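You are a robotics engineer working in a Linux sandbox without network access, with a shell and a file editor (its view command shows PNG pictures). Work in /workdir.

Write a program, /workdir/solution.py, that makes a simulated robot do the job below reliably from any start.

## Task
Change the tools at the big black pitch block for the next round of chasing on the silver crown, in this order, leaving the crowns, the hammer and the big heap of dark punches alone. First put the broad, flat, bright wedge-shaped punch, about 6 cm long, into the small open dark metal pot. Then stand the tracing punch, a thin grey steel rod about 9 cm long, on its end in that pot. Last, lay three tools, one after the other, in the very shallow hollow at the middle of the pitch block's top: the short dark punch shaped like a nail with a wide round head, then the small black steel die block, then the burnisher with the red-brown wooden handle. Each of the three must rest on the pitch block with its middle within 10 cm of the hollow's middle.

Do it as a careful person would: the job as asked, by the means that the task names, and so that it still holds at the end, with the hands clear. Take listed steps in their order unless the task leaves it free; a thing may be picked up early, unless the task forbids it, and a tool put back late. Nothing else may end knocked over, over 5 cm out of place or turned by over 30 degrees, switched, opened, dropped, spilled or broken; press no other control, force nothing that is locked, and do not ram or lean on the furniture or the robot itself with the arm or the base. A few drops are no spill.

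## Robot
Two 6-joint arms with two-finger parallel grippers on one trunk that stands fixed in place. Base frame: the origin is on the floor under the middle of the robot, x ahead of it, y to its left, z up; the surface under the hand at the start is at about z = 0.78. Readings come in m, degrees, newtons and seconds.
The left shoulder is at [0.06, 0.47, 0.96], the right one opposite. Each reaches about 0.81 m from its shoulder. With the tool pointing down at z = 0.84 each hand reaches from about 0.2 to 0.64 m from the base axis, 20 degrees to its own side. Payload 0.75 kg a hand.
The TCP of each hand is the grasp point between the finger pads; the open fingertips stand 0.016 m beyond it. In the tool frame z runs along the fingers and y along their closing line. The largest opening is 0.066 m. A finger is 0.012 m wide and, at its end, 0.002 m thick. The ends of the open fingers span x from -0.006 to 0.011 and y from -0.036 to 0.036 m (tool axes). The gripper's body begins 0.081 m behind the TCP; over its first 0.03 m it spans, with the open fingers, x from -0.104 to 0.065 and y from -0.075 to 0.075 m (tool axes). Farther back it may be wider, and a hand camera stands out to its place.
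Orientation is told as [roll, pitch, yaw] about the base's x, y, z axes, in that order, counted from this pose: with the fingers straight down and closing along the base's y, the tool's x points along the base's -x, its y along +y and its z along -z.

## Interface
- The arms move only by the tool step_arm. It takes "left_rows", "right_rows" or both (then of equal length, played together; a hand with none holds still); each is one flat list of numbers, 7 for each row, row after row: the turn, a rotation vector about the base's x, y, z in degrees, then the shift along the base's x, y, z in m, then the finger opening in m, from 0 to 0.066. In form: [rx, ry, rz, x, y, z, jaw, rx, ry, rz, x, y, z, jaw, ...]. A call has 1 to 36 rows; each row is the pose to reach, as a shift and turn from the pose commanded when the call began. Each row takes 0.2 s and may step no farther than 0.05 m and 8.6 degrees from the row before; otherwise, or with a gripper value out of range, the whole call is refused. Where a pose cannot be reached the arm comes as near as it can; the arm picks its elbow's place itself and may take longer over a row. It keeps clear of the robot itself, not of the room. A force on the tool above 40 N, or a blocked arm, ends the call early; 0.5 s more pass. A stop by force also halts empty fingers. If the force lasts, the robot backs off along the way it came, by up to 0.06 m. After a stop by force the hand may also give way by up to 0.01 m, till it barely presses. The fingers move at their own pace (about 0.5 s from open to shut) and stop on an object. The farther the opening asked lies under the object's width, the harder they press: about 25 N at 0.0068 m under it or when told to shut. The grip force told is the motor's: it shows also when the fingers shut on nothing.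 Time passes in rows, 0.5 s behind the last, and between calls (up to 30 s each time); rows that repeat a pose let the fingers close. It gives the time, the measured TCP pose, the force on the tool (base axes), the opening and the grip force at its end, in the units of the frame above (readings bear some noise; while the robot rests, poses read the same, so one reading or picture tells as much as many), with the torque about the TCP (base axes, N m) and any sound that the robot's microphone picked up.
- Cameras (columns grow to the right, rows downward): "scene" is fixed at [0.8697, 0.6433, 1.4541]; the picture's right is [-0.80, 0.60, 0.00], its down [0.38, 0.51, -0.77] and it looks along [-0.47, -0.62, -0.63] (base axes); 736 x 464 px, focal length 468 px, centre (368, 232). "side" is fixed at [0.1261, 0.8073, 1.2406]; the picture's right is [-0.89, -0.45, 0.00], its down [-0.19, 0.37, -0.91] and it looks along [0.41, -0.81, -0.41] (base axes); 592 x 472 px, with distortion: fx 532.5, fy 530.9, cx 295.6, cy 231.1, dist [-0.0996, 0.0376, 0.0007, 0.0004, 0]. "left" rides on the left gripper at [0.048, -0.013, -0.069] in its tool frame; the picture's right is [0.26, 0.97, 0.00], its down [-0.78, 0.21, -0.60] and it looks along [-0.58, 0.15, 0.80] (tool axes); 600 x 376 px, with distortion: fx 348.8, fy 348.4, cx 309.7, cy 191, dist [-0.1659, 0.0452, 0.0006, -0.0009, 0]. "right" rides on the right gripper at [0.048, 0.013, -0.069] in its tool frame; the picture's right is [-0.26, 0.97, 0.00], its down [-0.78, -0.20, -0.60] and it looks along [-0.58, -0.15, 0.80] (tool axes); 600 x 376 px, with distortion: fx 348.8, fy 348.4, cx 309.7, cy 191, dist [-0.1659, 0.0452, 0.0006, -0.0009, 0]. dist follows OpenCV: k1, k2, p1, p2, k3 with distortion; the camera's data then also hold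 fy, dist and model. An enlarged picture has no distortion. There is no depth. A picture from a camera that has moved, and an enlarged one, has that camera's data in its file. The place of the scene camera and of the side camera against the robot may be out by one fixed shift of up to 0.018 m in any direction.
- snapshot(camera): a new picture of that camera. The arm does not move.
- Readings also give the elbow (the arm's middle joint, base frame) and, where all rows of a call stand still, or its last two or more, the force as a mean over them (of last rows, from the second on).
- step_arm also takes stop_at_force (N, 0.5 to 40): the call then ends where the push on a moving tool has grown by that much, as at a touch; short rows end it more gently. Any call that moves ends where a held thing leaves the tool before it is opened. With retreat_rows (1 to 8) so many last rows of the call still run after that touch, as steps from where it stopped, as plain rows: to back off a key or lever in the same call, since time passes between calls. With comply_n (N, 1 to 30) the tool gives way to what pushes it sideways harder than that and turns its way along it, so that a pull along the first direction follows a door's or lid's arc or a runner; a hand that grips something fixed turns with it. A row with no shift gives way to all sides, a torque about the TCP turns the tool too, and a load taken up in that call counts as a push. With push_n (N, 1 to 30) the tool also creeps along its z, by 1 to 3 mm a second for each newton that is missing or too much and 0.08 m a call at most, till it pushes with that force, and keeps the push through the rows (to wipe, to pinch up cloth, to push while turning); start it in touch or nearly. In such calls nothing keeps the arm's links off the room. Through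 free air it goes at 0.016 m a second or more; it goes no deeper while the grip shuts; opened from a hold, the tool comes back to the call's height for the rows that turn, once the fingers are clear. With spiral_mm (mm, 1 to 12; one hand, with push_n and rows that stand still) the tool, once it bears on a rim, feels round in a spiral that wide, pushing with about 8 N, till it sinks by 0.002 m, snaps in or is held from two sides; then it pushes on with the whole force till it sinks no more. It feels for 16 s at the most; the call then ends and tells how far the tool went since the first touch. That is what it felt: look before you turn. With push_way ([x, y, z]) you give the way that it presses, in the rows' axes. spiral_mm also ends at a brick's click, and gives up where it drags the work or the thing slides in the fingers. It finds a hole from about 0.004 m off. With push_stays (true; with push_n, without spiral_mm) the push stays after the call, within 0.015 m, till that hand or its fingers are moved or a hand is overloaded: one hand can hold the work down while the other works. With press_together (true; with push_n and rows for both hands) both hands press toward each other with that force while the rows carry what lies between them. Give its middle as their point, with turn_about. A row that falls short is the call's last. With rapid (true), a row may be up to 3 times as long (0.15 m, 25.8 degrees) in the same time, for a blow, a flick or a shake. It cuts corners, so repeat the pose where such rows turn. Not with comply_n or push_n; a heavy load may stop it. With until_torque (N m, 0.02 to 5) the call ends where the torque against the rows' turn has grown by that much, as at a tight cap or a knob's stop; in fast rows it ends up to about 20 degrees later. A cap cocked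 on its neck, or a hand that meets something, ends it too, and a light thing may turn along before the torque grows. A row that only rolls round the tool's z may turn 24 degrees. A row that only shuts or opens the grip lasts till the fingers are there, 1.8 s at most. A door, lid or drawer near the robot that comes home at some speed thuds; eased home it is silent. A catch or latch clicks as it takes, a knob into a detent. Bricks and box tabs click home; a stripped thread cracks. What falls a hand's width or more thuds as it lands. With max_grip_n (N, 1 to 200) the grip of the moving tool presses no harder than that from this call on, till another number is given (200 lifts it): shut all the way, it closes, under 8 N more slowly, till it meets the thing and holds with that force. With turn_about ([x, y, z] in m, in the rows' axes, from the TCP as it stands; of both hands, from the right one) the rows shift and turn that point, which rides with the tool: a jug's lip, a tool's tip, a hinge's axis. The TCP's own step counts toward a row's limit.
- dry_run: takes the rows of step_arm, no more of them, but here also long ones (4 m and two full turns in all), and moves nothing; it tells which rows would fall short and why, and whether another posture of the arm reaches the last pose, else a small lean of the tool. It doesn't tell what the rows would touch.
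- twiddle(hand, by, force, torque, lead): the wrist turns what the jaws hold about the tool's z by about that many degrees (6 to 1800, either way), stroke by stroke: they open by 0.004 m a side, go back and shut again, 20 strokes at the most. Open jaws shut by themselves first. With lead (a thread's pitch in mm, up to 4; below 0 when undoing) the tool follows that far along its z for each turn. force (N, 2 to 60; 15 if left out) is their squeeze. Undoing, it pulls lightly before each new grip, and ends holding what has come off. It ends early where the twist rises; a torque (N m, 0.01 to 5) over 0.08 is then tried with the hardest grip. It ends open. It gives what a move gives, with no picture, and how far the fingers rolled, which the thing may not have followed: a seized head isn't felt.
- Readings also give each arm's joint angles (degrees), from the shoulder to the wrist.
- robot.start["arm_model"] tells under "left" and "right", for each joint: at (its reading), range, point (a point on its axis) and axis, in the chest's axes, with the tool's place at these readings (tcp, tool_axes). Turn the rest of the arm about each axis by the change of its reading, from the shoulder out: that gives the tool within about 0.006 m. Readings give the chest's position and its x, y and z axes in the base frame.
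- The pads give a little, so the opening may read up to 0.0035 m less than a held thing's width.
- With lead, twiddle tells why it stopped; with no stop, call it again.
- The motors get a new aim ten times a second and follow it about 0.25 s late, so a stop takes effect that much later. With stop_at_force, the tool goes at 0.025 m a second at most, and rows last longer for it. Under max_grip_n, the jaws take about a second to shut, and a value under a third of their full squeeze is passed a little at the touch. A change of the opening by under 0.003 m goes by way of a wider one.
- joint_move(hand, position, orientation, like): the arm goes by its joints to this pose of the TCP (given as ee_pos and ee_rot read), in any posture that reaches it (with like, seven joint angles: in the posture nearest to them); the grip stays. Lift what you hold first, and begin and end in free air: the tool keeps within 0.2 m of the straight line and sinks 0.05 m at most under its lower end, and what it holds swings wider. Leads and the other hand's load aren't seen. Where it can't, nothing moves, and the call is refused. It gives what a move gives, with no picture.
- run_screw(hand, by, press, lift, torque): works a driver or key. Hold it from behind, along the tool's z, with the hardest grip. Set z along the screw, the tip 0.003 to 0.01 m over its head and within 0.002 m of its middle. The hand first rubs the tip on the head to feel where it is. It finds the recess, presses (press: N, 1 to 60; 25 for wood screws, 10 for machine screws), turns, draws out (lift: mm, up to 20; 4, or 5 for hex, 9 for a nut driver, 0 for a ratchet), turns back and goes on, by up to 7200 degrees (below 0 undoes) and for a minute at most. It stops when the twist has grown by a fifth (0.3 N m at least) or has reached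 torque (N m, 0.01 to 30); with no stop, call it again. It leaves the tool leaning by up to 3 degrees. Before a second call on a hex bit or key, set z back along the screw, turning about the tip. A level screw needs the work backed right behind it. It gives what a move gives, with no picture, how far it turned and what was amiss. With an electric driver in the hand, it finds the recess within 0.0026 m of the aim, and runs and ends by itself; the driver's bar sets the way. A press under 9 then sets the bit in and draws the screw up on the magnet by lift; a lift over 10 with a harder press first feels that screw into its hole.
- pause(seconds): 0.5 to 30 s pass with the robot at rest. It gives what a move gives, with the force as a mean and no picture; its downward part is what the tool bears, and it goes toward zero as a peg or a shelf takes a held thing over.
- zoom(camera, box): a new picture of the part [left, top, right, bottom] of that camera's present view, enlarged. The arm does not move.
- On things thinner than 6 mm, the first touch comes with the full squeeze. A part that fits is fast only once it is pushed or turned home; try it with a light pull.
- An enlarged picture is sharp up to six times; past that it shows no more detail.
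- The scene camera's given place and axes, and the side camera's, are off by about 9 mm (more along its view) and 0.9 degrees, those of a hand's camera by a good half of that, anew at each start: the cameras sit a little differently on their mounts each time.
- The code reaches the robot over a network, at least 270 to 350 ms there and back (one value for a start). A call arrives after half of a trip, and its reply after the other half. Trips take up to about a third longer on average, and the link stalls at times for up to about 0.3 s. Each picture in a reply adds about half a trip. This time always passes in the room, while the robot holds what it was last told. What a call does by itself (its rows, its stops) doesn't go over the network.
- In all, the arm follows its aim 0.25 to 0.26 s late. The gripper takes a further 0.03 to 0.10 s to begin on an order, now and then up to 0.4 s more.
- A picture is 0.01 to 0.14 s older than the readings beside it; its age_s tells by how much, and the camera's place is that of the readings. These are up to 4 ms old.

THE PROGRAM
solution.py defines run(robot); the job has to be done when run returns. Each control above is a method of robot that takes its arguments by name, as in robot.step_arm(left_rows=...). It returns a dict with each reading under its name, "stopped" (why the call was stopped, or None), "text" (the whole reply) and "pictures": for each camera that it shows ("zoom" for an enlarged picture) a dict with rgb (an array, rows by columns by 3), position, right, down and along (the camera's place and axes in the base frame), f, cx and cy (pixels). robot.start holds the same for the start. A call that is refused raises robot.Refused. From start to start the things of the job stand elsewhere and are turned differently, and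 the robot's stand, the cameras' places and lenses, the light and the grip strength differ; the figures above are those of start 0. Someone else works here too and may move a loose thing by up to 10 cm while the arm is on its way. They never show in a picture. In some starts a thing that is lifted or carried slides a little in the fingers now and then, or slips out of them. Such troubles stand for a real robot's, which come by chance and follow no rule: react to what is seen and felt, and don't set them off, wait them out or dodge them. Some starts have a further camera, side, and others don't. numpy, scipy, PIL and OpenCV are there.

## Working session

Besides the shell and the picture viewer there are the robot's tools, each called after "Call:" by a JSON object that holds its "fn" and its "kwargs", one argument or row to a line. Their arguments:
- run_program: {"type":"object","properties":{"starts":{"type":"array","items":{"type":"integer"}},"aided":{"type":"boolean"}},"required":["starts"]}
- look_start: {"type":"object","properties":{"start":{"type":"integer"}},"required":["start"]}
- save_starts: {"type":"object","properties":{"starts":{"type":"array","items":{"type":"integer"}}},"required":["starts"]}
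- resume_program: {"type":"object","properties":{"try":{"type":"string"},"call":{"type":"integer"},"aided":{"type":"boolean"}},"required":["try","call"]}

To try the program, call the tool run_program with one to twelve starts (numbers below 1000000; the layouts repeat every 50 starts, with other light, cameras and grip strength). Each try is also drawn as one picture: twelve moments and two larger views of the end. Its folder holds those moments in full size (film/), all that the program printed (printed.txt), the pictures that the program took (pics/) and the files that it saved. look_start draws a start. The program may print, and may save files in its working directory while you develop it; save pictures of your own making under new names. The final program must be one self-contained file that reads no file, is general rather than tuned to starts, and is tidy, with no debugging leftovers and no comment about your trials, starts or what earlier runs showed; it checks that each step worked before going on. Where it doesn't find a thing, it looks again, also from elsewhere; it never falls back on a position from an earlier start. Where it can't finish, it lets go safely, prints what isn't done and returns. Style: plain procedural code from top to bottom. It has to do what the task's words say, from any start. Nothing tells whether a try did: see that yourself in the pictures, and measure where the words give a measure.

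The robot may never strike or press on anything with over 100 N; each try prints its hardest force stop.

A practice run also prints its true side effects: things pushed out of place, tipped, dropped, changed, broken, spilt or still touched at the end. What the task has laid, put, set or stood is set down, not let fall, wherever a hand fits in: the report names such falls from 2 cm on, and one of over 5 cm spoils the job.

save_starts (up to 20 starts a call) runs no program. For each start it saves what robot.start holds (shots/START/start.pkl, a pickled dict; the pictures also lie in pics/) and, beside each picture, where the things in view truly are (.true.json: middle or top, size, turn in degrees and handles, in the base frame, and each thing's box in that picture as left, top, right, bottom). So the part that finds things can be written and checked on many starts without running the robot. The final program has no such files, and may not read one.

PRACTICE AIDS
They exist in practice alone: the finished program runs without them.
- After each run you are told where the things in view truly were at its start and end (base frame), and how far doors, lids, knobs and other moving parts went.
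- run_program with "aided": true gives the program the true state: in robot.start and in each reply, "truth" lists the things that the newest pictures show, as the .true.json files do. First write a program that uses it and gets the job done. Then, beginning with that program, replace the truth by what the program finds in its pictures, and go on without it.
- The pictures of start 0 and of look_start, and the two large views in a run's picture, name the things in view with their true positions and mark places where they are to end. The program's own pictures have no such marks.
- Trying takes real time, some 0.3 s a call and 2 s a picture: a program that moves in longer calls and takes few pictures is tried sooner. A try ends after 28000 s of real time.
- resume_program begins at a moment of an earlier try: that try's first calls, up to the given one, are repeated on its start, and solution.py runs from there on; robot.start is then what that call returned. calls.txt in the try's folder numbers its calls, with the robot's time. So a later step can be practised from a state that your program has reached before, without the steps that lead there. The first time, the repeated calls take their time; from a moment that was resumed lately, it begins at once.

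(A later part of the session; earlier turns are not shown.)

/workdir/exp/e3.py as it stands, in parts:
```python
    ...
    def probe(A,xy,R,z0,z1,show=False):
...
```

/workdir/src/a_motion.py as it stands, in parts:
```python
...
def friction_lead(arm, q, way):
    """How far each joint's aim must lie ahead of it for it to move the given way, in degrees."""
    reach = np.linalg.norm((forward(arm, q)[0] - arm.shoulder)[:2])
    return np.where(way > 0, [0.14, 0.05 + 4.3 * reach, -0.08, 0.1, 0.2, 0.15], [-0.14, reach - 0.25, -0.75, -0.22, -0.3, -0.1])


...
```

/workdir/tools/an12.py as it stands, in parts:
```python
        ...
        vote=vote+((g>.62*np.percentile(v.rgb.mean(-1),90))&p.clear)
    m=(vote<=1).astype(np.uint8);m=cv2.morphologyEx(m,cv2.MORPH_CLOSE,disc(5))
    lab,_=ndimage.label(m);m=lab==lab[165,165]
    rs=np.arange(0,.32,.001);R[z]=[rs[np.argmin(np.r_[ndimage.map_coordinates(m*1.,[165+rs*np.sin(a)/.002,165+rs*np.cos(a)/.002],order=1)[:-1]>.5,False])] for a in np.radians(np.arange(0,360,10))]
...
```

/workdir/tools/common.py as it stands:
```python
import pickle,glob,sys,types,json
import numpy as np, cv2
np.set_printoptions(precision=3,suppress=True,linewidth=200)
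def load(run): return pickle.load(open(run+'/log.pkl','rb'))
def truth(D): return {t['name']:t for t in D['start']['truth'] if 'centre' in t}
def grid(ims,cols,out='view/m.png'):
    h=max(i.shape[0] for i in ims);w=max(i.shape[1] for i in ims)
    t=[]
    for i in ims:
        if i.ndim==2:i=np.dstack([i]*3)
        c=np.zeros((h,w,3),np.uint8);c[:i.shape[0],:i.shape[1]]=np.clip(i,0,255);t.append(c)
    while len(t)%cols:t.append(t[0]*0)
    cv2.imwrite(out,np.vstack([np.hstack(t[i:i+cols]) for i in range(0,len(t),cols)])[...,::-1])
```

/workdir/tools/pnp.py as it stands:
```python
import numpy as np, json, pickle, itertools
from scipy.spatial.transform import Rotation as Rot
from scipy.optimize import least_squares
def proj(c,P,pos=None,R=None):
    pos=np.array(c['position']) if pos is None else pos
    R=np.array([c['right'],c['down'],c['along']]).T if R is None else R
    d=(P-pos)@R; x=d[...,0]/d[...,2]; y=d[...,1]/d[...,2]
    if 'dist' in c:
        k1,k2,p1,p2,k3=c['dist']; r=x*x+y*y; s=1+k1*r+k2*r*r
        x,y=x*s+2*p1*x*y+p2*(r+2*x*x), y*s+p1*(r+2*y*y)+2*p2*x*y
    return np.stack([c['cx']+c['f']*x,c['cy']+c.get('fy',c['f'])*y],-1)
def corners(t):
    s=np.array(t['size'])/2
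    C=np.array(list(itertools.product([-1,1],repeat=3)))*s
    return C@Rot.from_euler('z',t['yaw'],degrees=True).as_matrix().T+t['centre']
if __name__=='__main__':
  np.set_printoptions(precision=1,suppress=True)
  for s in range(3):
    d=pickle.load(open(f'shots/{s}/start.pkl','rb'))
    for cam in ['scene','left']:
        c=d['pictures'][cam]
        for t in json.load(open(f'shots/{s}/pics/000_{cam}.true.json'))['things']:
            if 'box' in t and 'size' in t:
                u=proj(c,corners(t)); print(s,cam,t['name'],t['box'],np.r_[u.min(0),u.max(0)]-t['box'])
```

```bash
cd /workdir; d=$(ls -d runs/*_start7 | tail -1); cat $d/printed.txt; python - <<E
import pickle,numpy as np
hol,log=pickle.load(open('$d/probe.pkl','rb'))
np.set_printoptions(precision=1,suppress=True,linewidth=200)
for xy,T in log[2:]:
    print((np.array(xy)-hol[:2])*1000,'z',(T[-1,3]*1000).round(1),'xy',(T[-1,1:3]-xy)*1000,'lag',(T[:,3]-T[:,0])*1000)
np.set_printoptions(precision=2)
T=np.concatenate([T[:-3] for _,T in log[2:]]);print((T[:,17:]-T[:,11:17]).mean(0),(T[:,17:]-T[:,11:17]).std(0))
print(log[20][1][:,4:11])
E
```

```text
  0.800 [ 1.7 -0.7  2.3] [3.5, 0.4, 7.7] None
  0.797 [ 1.5 -0.7  2.6] [3.3, -0.7, 6.1] None
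  0.794 [ 1.6 -0.5  2.7] [4.4, 0.7, 7.3] None
  0.791 [ 1.4 -0.3  2.5] [3.1, -1.1, 6.3] None
  0.788 [ 2.1 -0.2  1. ] [3.7, -0.2, 6.5] None
  0.785 [ 2.  -0.2  0.5] [3.1, -0.7, 6.7] None
  0.782 [2.1 1.  0.9] [4.1, 0.6, 6.9] None
  0.779 [2.5 0.  1.1] [4.6, 2.7, 8.4] None
  0.776 [2.6 0.1 3.9] [2.3, 1.7, 16.0] None
  0.800 [1.9 0.8 2.2] [3.1, -2.5, 3.0] None
  0.797 [ 1.5 -0.4  1.9] [1.6, -1.6, 3.8] None
  0.794 [ 1.1 -0.6  0.2] [-1.1, -3.3, 5.4] None
  0.791 [0.7 0.6 1. ] [-1.0, -2.4, 5.5] None
  0.788 [2.  0.9 1.4] [2.7, -1.5, 5.1] None
  0.785 [2.1 0.1 1. ] [4.1, -1.7, 6.0] None
  0.782 [ 1.5 -0.   1.4] [3.3, -0.6, 4.8] None
  0.779 [ 1.  -0.   1.4] [1.8, -0.5, 6.6] None
  0.776 [ 1.3 -0.1  3.7] [-6.3, -1.4, 15.5] None
[-35.  90.] z 846.2 xy [ 4.4 -2.3] lag [ 2.3  1.8  0.7  0.3  0.7 -0.3  2.5  2.4  5.2  8.2]
[-35.  65.] z 844.2 xy [ 3.3 -2. ] lag [3.2 1.9 1.1 2.4 3.3 2.2 2.5 2.7 3.6 6.4 9.2]
[-35.  40.] z 843.3 xy [ 2.6 -3.5] lag [ 2.6  2.2  2.8  2.3  1.2  1.9  0.3  4.   2.8  5.2  8.1 11.3]
[-35.  15.] z 843.4 xy [ 2.2 -2.9] lag [ 3.   3.   2.7  2.8  1.1  1.4  2.3  2.7  2.6  5.5  8.5 11.4]
[-35. -10.] z 843.4 xy [ 2.2 -3.3] lag [ 3.1  2.8  2.7  2.9  3.   1.9  1.   2.   2.7  5.5  8.5 11.4]
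[-35. -35.] z 844.0 xy [ 1.3 -3. ] lag [3.6 3.9 2.9 2.1 2.1 2.7 3.2 2.3 3.8 6.5 9. ]
[-35. -60.] z 845.2 xy [ 1.1 -2.6] lag [ 2.4  4.1  5.3  1.7  3.3  0.8  1.7  2.1  4.8  7.4 10.2]
[-35. -85.] z 859.4 xy [ 1.7 -4.3] lag [0.5 1.4 4.6 3.4 6.4 9.4]
[-10.  90.] z 843.8 xy [ 2.9 -2.1] lag [1.9 1.3 2.1 2.2 3.2 2.2 2.7 2.8 3.7 5.8 8.8]
[-10.  65.] z 843.1 xy [ 2.4 -2.1] lag [ 2.9  3.4  3.1  2.2  1.5  2.3  0.8  2.1  2.6  5.4  8.2 11.1]
[-10. -10.] z 843.4 xy [ 1.9 -2.6] lag [ 2.9  3.4  2.2  2.4  3.2  3.9  3.2  3.3  3.4  5.4  8.4 11.4]
[-10. -35.] z 843.6 xy [ 1.5 -1.5] lag [ 2.5  3.2  1.6  2.2  2.4  3.5  3.9  4.2  3.2  6.   8.6 11.6]
[-10. -60.] z 843.9 xy [ 0.5 -2.8] lag [ 3.7  3.2  3.4  2.1  2.5  3.   3.7  3.9  4.   5.9  8.8 11.9]
[-10. -85.] z 853.8 xy [ 1.8 -1.8] lag [ 3.   4.4  3.4  4.8  5.4  4.   7.  10.  12.8]
[15. 90.] z 843.6 xy [ 0.7 -1.7] lag [ 3.1  1.6  2.9  2.4  2.7  3.3  2.   3.9  3.6  5.7  8.6 11.6]
[15. 65.] z 844.1 xy [ 0.4 -1.3] lag [ 4.9  4.   3.9  2.8  3.6  4.5  4.7  4.   3.4  5.8  8.7 12.1]
[15. 40.] z 844.3 xy [ 0.9 -1.4] lag [1.6 2.4 1.3 2.3 1.4 2.6 3.4 2.8 4.  6.2 9.3]
[15. 15.] z 844.3 xy [ 0.1 -2.7] lag [2.5 3.1 3.3 2.7 2.3 1.9 2.  2.1 3.4 6.4 9.3]
[ 15. -10.] z 845.0 xy [ 0.3 -1.4] lag [ 3.9  3.6  3.4  3.5  4.4  3.7  1.   3.5  3.9  6.9 10. ]
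[ 15. -35.] z 846.0 xy [-0.  -2.5] lag [ 4.8  4.3  3.2  3.9  2.   3.3  3.5  3.2  4.9  7.9 11. ]
[ 15. -60.] z 846.3 xy [-0.9 -2. ] lag [2.3 1.7 2.6 0.9 2.3 3.6 0.2 2.3 5.3 8.3]
[ 15. -85.] z 852.7 xy [-1.3 -0.2] lag [ 3.   1.7  2.7  2.6  2.1  2.7  5.6  8.6 11.7]
[40. 90.] z 845.4 xy [ 0.2 -2. ] lag [ 1.6  1.7  1.   2.5  0.9  1.8  2.8  2.2  4.4  7.3 10.4]
[40. 65.] z 845.6 xy [-1.  0.] lag [ 3.1  2.5  3.2  3.4  2.7  2.2  2.4  4.4  4.5  7.5 10.6]
[40. 40.] z 846.5 xy [ 0.1 -2.4] lag [ 4.2  2.4  2.5  3.   2.9  0.9  2.1  3.2  5.   8.4 11.5]
[40. 15.] z 846.1 xy [-0.2 -1.3] lag [ 3.   2.3  3.1  0.4 -2.5  1.6  0.9  2.8  5.   8.1]
[ 40. -10.] z 847.3 xy [-0.1 -1.3] lag [2.1 1.6 3.5 2.2 1.3 0.7 2.3 3.5 6.  9.3]
[ 40. -35.] z 849.2 xy [-0.2 -1. ] lag [ 3.5  3.1  2.1  1.8  3.   2.3  6.5  5.2  8.  11.2]
[ 40. -60.] z 850.5 xy [-0.1 -1.6] lag [1.6 1.4 2.3 2.  0.9 4.  5.  6.7 9.5]
[ 40. -85.] z 850.6 xy [ 0.4 -2.7] lag [ 2.8  0.8  3.7  5.   5.4  0.7  3.7  6.7  9.7 12.6]
[65. 90.] z 839.5 xy [ 0.8 -0.2] lag [ 1.2  2.2  2.3  2.1  1.6  1.4  0.5  2.7  3.2  2.5  4.5  7.4 10.5]
[65. 65.] z 847.2 xy [-0.6 -1.4] lag [2.6 2.5 3.1 2.5 2.8 3.2 3.4 3.5 6.3 9.2]
[65. 40.] z 850.3 xy [ 0.8 -1.2] lag [2.3 3.  2.3 2.5 3.2 3.1 3.3 6.2 9.3]
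[65. 15.] z 850.6 xy [-0.1 -1.2] lag [1.8 2.5 3.3 3.  0.1 2.5 3.6 6.5 9.6]
[ 65. -10.] z 850.8 xy [ 0.5 -1.3] lag [3.  1.8 4.2 7.  2.2 2.1 3.7 6.9 9.8]
[ 65. -35.] z 851.0 xy [-0.6 -0.9] lag [ 2.5  3.3 -0.1  2.7  5.6  1.7  4.9  6.9 10. ]
[ 65. -60.] z 864.2 xy [-0.2 -2.1] lag [-2.9  1.4  5.2]
[-0.03  0.17 -0.3  -0.25  0.64  0.16] [0.08 0.21 0.38 0.55 0.28 0.56]
[[ 5.8  -0.1   0.06  0.18 -0.16 -1.12  0.09]
 [ 6.6  -0.1  -0.09 -0.16 -0.15 -0.92  0.12]
 [ 5.5  -0.02 -0.05 -0.24 -0.12 -1.07  0.26]
 [ 5.1   0.14 -0.03 -0.1   0.58 -0.87 -0.44]
 [ 7.2   0.12 -0.09 -0.09  0.86 -0.86 -0.76]
 [ 6.1   0.08  0.04  0.02  1.14 -0.86 -1.05]
 [ 4.3   0.09  0.28  0.09  0.85 -1.07 -0.71]
 [ 5.2   0.07  0.06  0.05  0.98 -0.97 -0.84]
 [ 6.7   0.06  0.07  0.12  1.04 -0.92 -0.9 ]
 [ 9.8   0.07 -0.19  0.11  0.95 -0.86 -0.73]
 [10.1   0.07 -0.45  0.15  0.96 -0.96 -0.71]]
```

```bash
cd /workdir
sed -i 's/lab,_=ndimage.label(m);m=lab==lab\[165,165\]/m=ndimage.binary_fill_holes(m);lab,_=ndimage.label(m);m=lab==lab[165,165]/' tools/an12.py; python tools/an12.py
```

```text
40
0.785 [205, 203, 197, 196, 197, 201, 208, 217, 227, 243, 259, 273, 269, 257, 245, 241, 246, 253, 319, 319, 319, 319, 316, 308, 293, 278, 270, 248, 219, 173, 131, 115, 114, 212, 212, 211] [-74.685 -22.316]
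0.8 [203, 201, 195, 193, 195, 200, 208, 217, 227, 237, 257, 273, 271, 255, 247, 246, 248, 257, 263, 319, 319, 315, 312, 302, 291, 276, 266, 233, 203, 142, 134, 105, 96, 108, 115, 205] [-76.538 -16.829]
0.815 [199, 196, 191, 190, 193, 197, 206, 215, 226, 235, 238, 270, 268, 252, 242, 235, 245, 255, 267, 319, 319, 311, 304, 297, 283, 272, 259, 204, 183, 144, 110, 99, 83, 82, 91, 112] [-77.721  -9.429]
0.83 [65, 117, 180, 183, 187, 190, 198, 207, 219, 201, 229, 253, 250, 238, 231, 227, 231, 237, 247, 280, 319, 295, 282, 278, 265, 249, 236, 168, 150, 132, 101, 86, 75, 79, 104, 62] [-85.727  -4.763]
0.84 [69, 71, 82, 159, 156, 176, 183, 185, 201, 197, 211, 231, 231, 226, 219, 215, 220, 226, 235, 278, 319, 275, 267, 252, 226, 214, 196, 147, 125, 115, 98, 82, 72, 66, 64, 77] [-90.918   0.97 ]
0.85 [59, 87, 81, 82, 143, 145, 147, 154, 158, 169, 180, 200, 221, 211, 205, 205, 207, 221, 233, 274, 319, 270, 242, 216, 189, 178, 164, 115, 103, 99, 86, 77, 71, 85, 59, 58] [-103.843    1.53 ]
0.857 [57, 61, 72, 108, 119, 143, 155, 134, 133, 169, 162, 176, 202, 201, 196, 198, 212, 221, 227, 273, 304, 250, 218, 190, 159, 149, 120, 99, 81, 79, 80, 74, 64, 60, 62, 76] [-107.165    5.179]
```

View /workdir/view/m2.png

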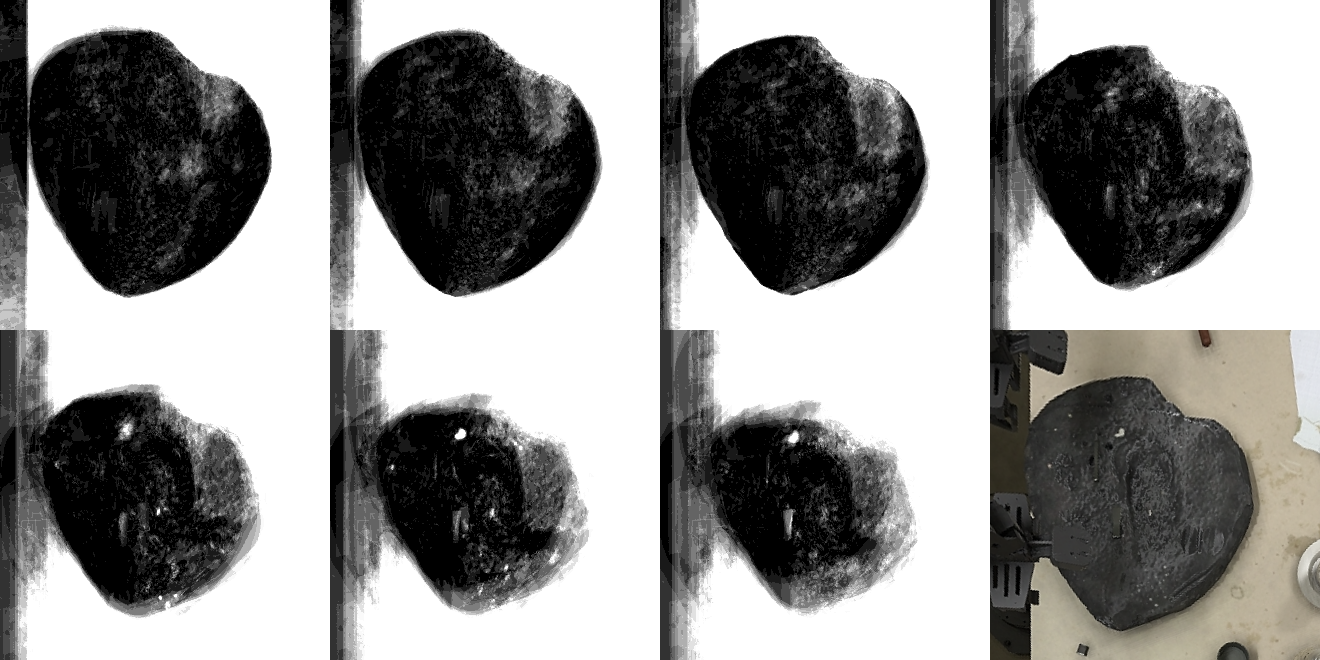

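```bash
cd /workdir; sed -i 's/m=(vote<=1)/m=(vote<=6)/' tools/an12.py; python tools/an12.py | head -5
```

```text
40
0.785 [211, 207, 200, 199, 200, 206, 212, 220, 231, 243, 263, 276, 272, 260, 250, 249, 253, 319, 319, 319, 319, 319, 319, 319, 304, 287, 276, 257, 222, 204, 206, 218, 219, 221, 215, 214] [-83.133 -17.693]
0.8 [211, 209, 204, 202, 204, 206, 209, 219, 231, 245, 261, 276, 272, 257, 251, 249, 253, 319, 319, 319, 319, 319, 319, 309, 297, 285, 273, 246, 215, 204, 205, 213, 213, 212, 212, 211] [-83.885 -16.439]
0.815 [203, 203, 206, 205, 203, 207, 209, 220, 227, 239, 257, 272, 268, 254, 247, 243, 248, 319, 319, 319, 319, 319, 307, 299, 286, 274, 263, 234, 200, 190, 200, 208, 207, 206, 202, 201] [-87.078 -14.971]
0.83 [191, 192, 189, 191, 195, 198, 206, 214, 221, 231, 249, 259, 255, 240, 233, 231, 245, 319, 319, 319, 319, 319, 288, 279, 267, 255, 243, 212, 183, 173, 178, 194, 195, 189, 187, 186] [-96.765 -12.162]
```

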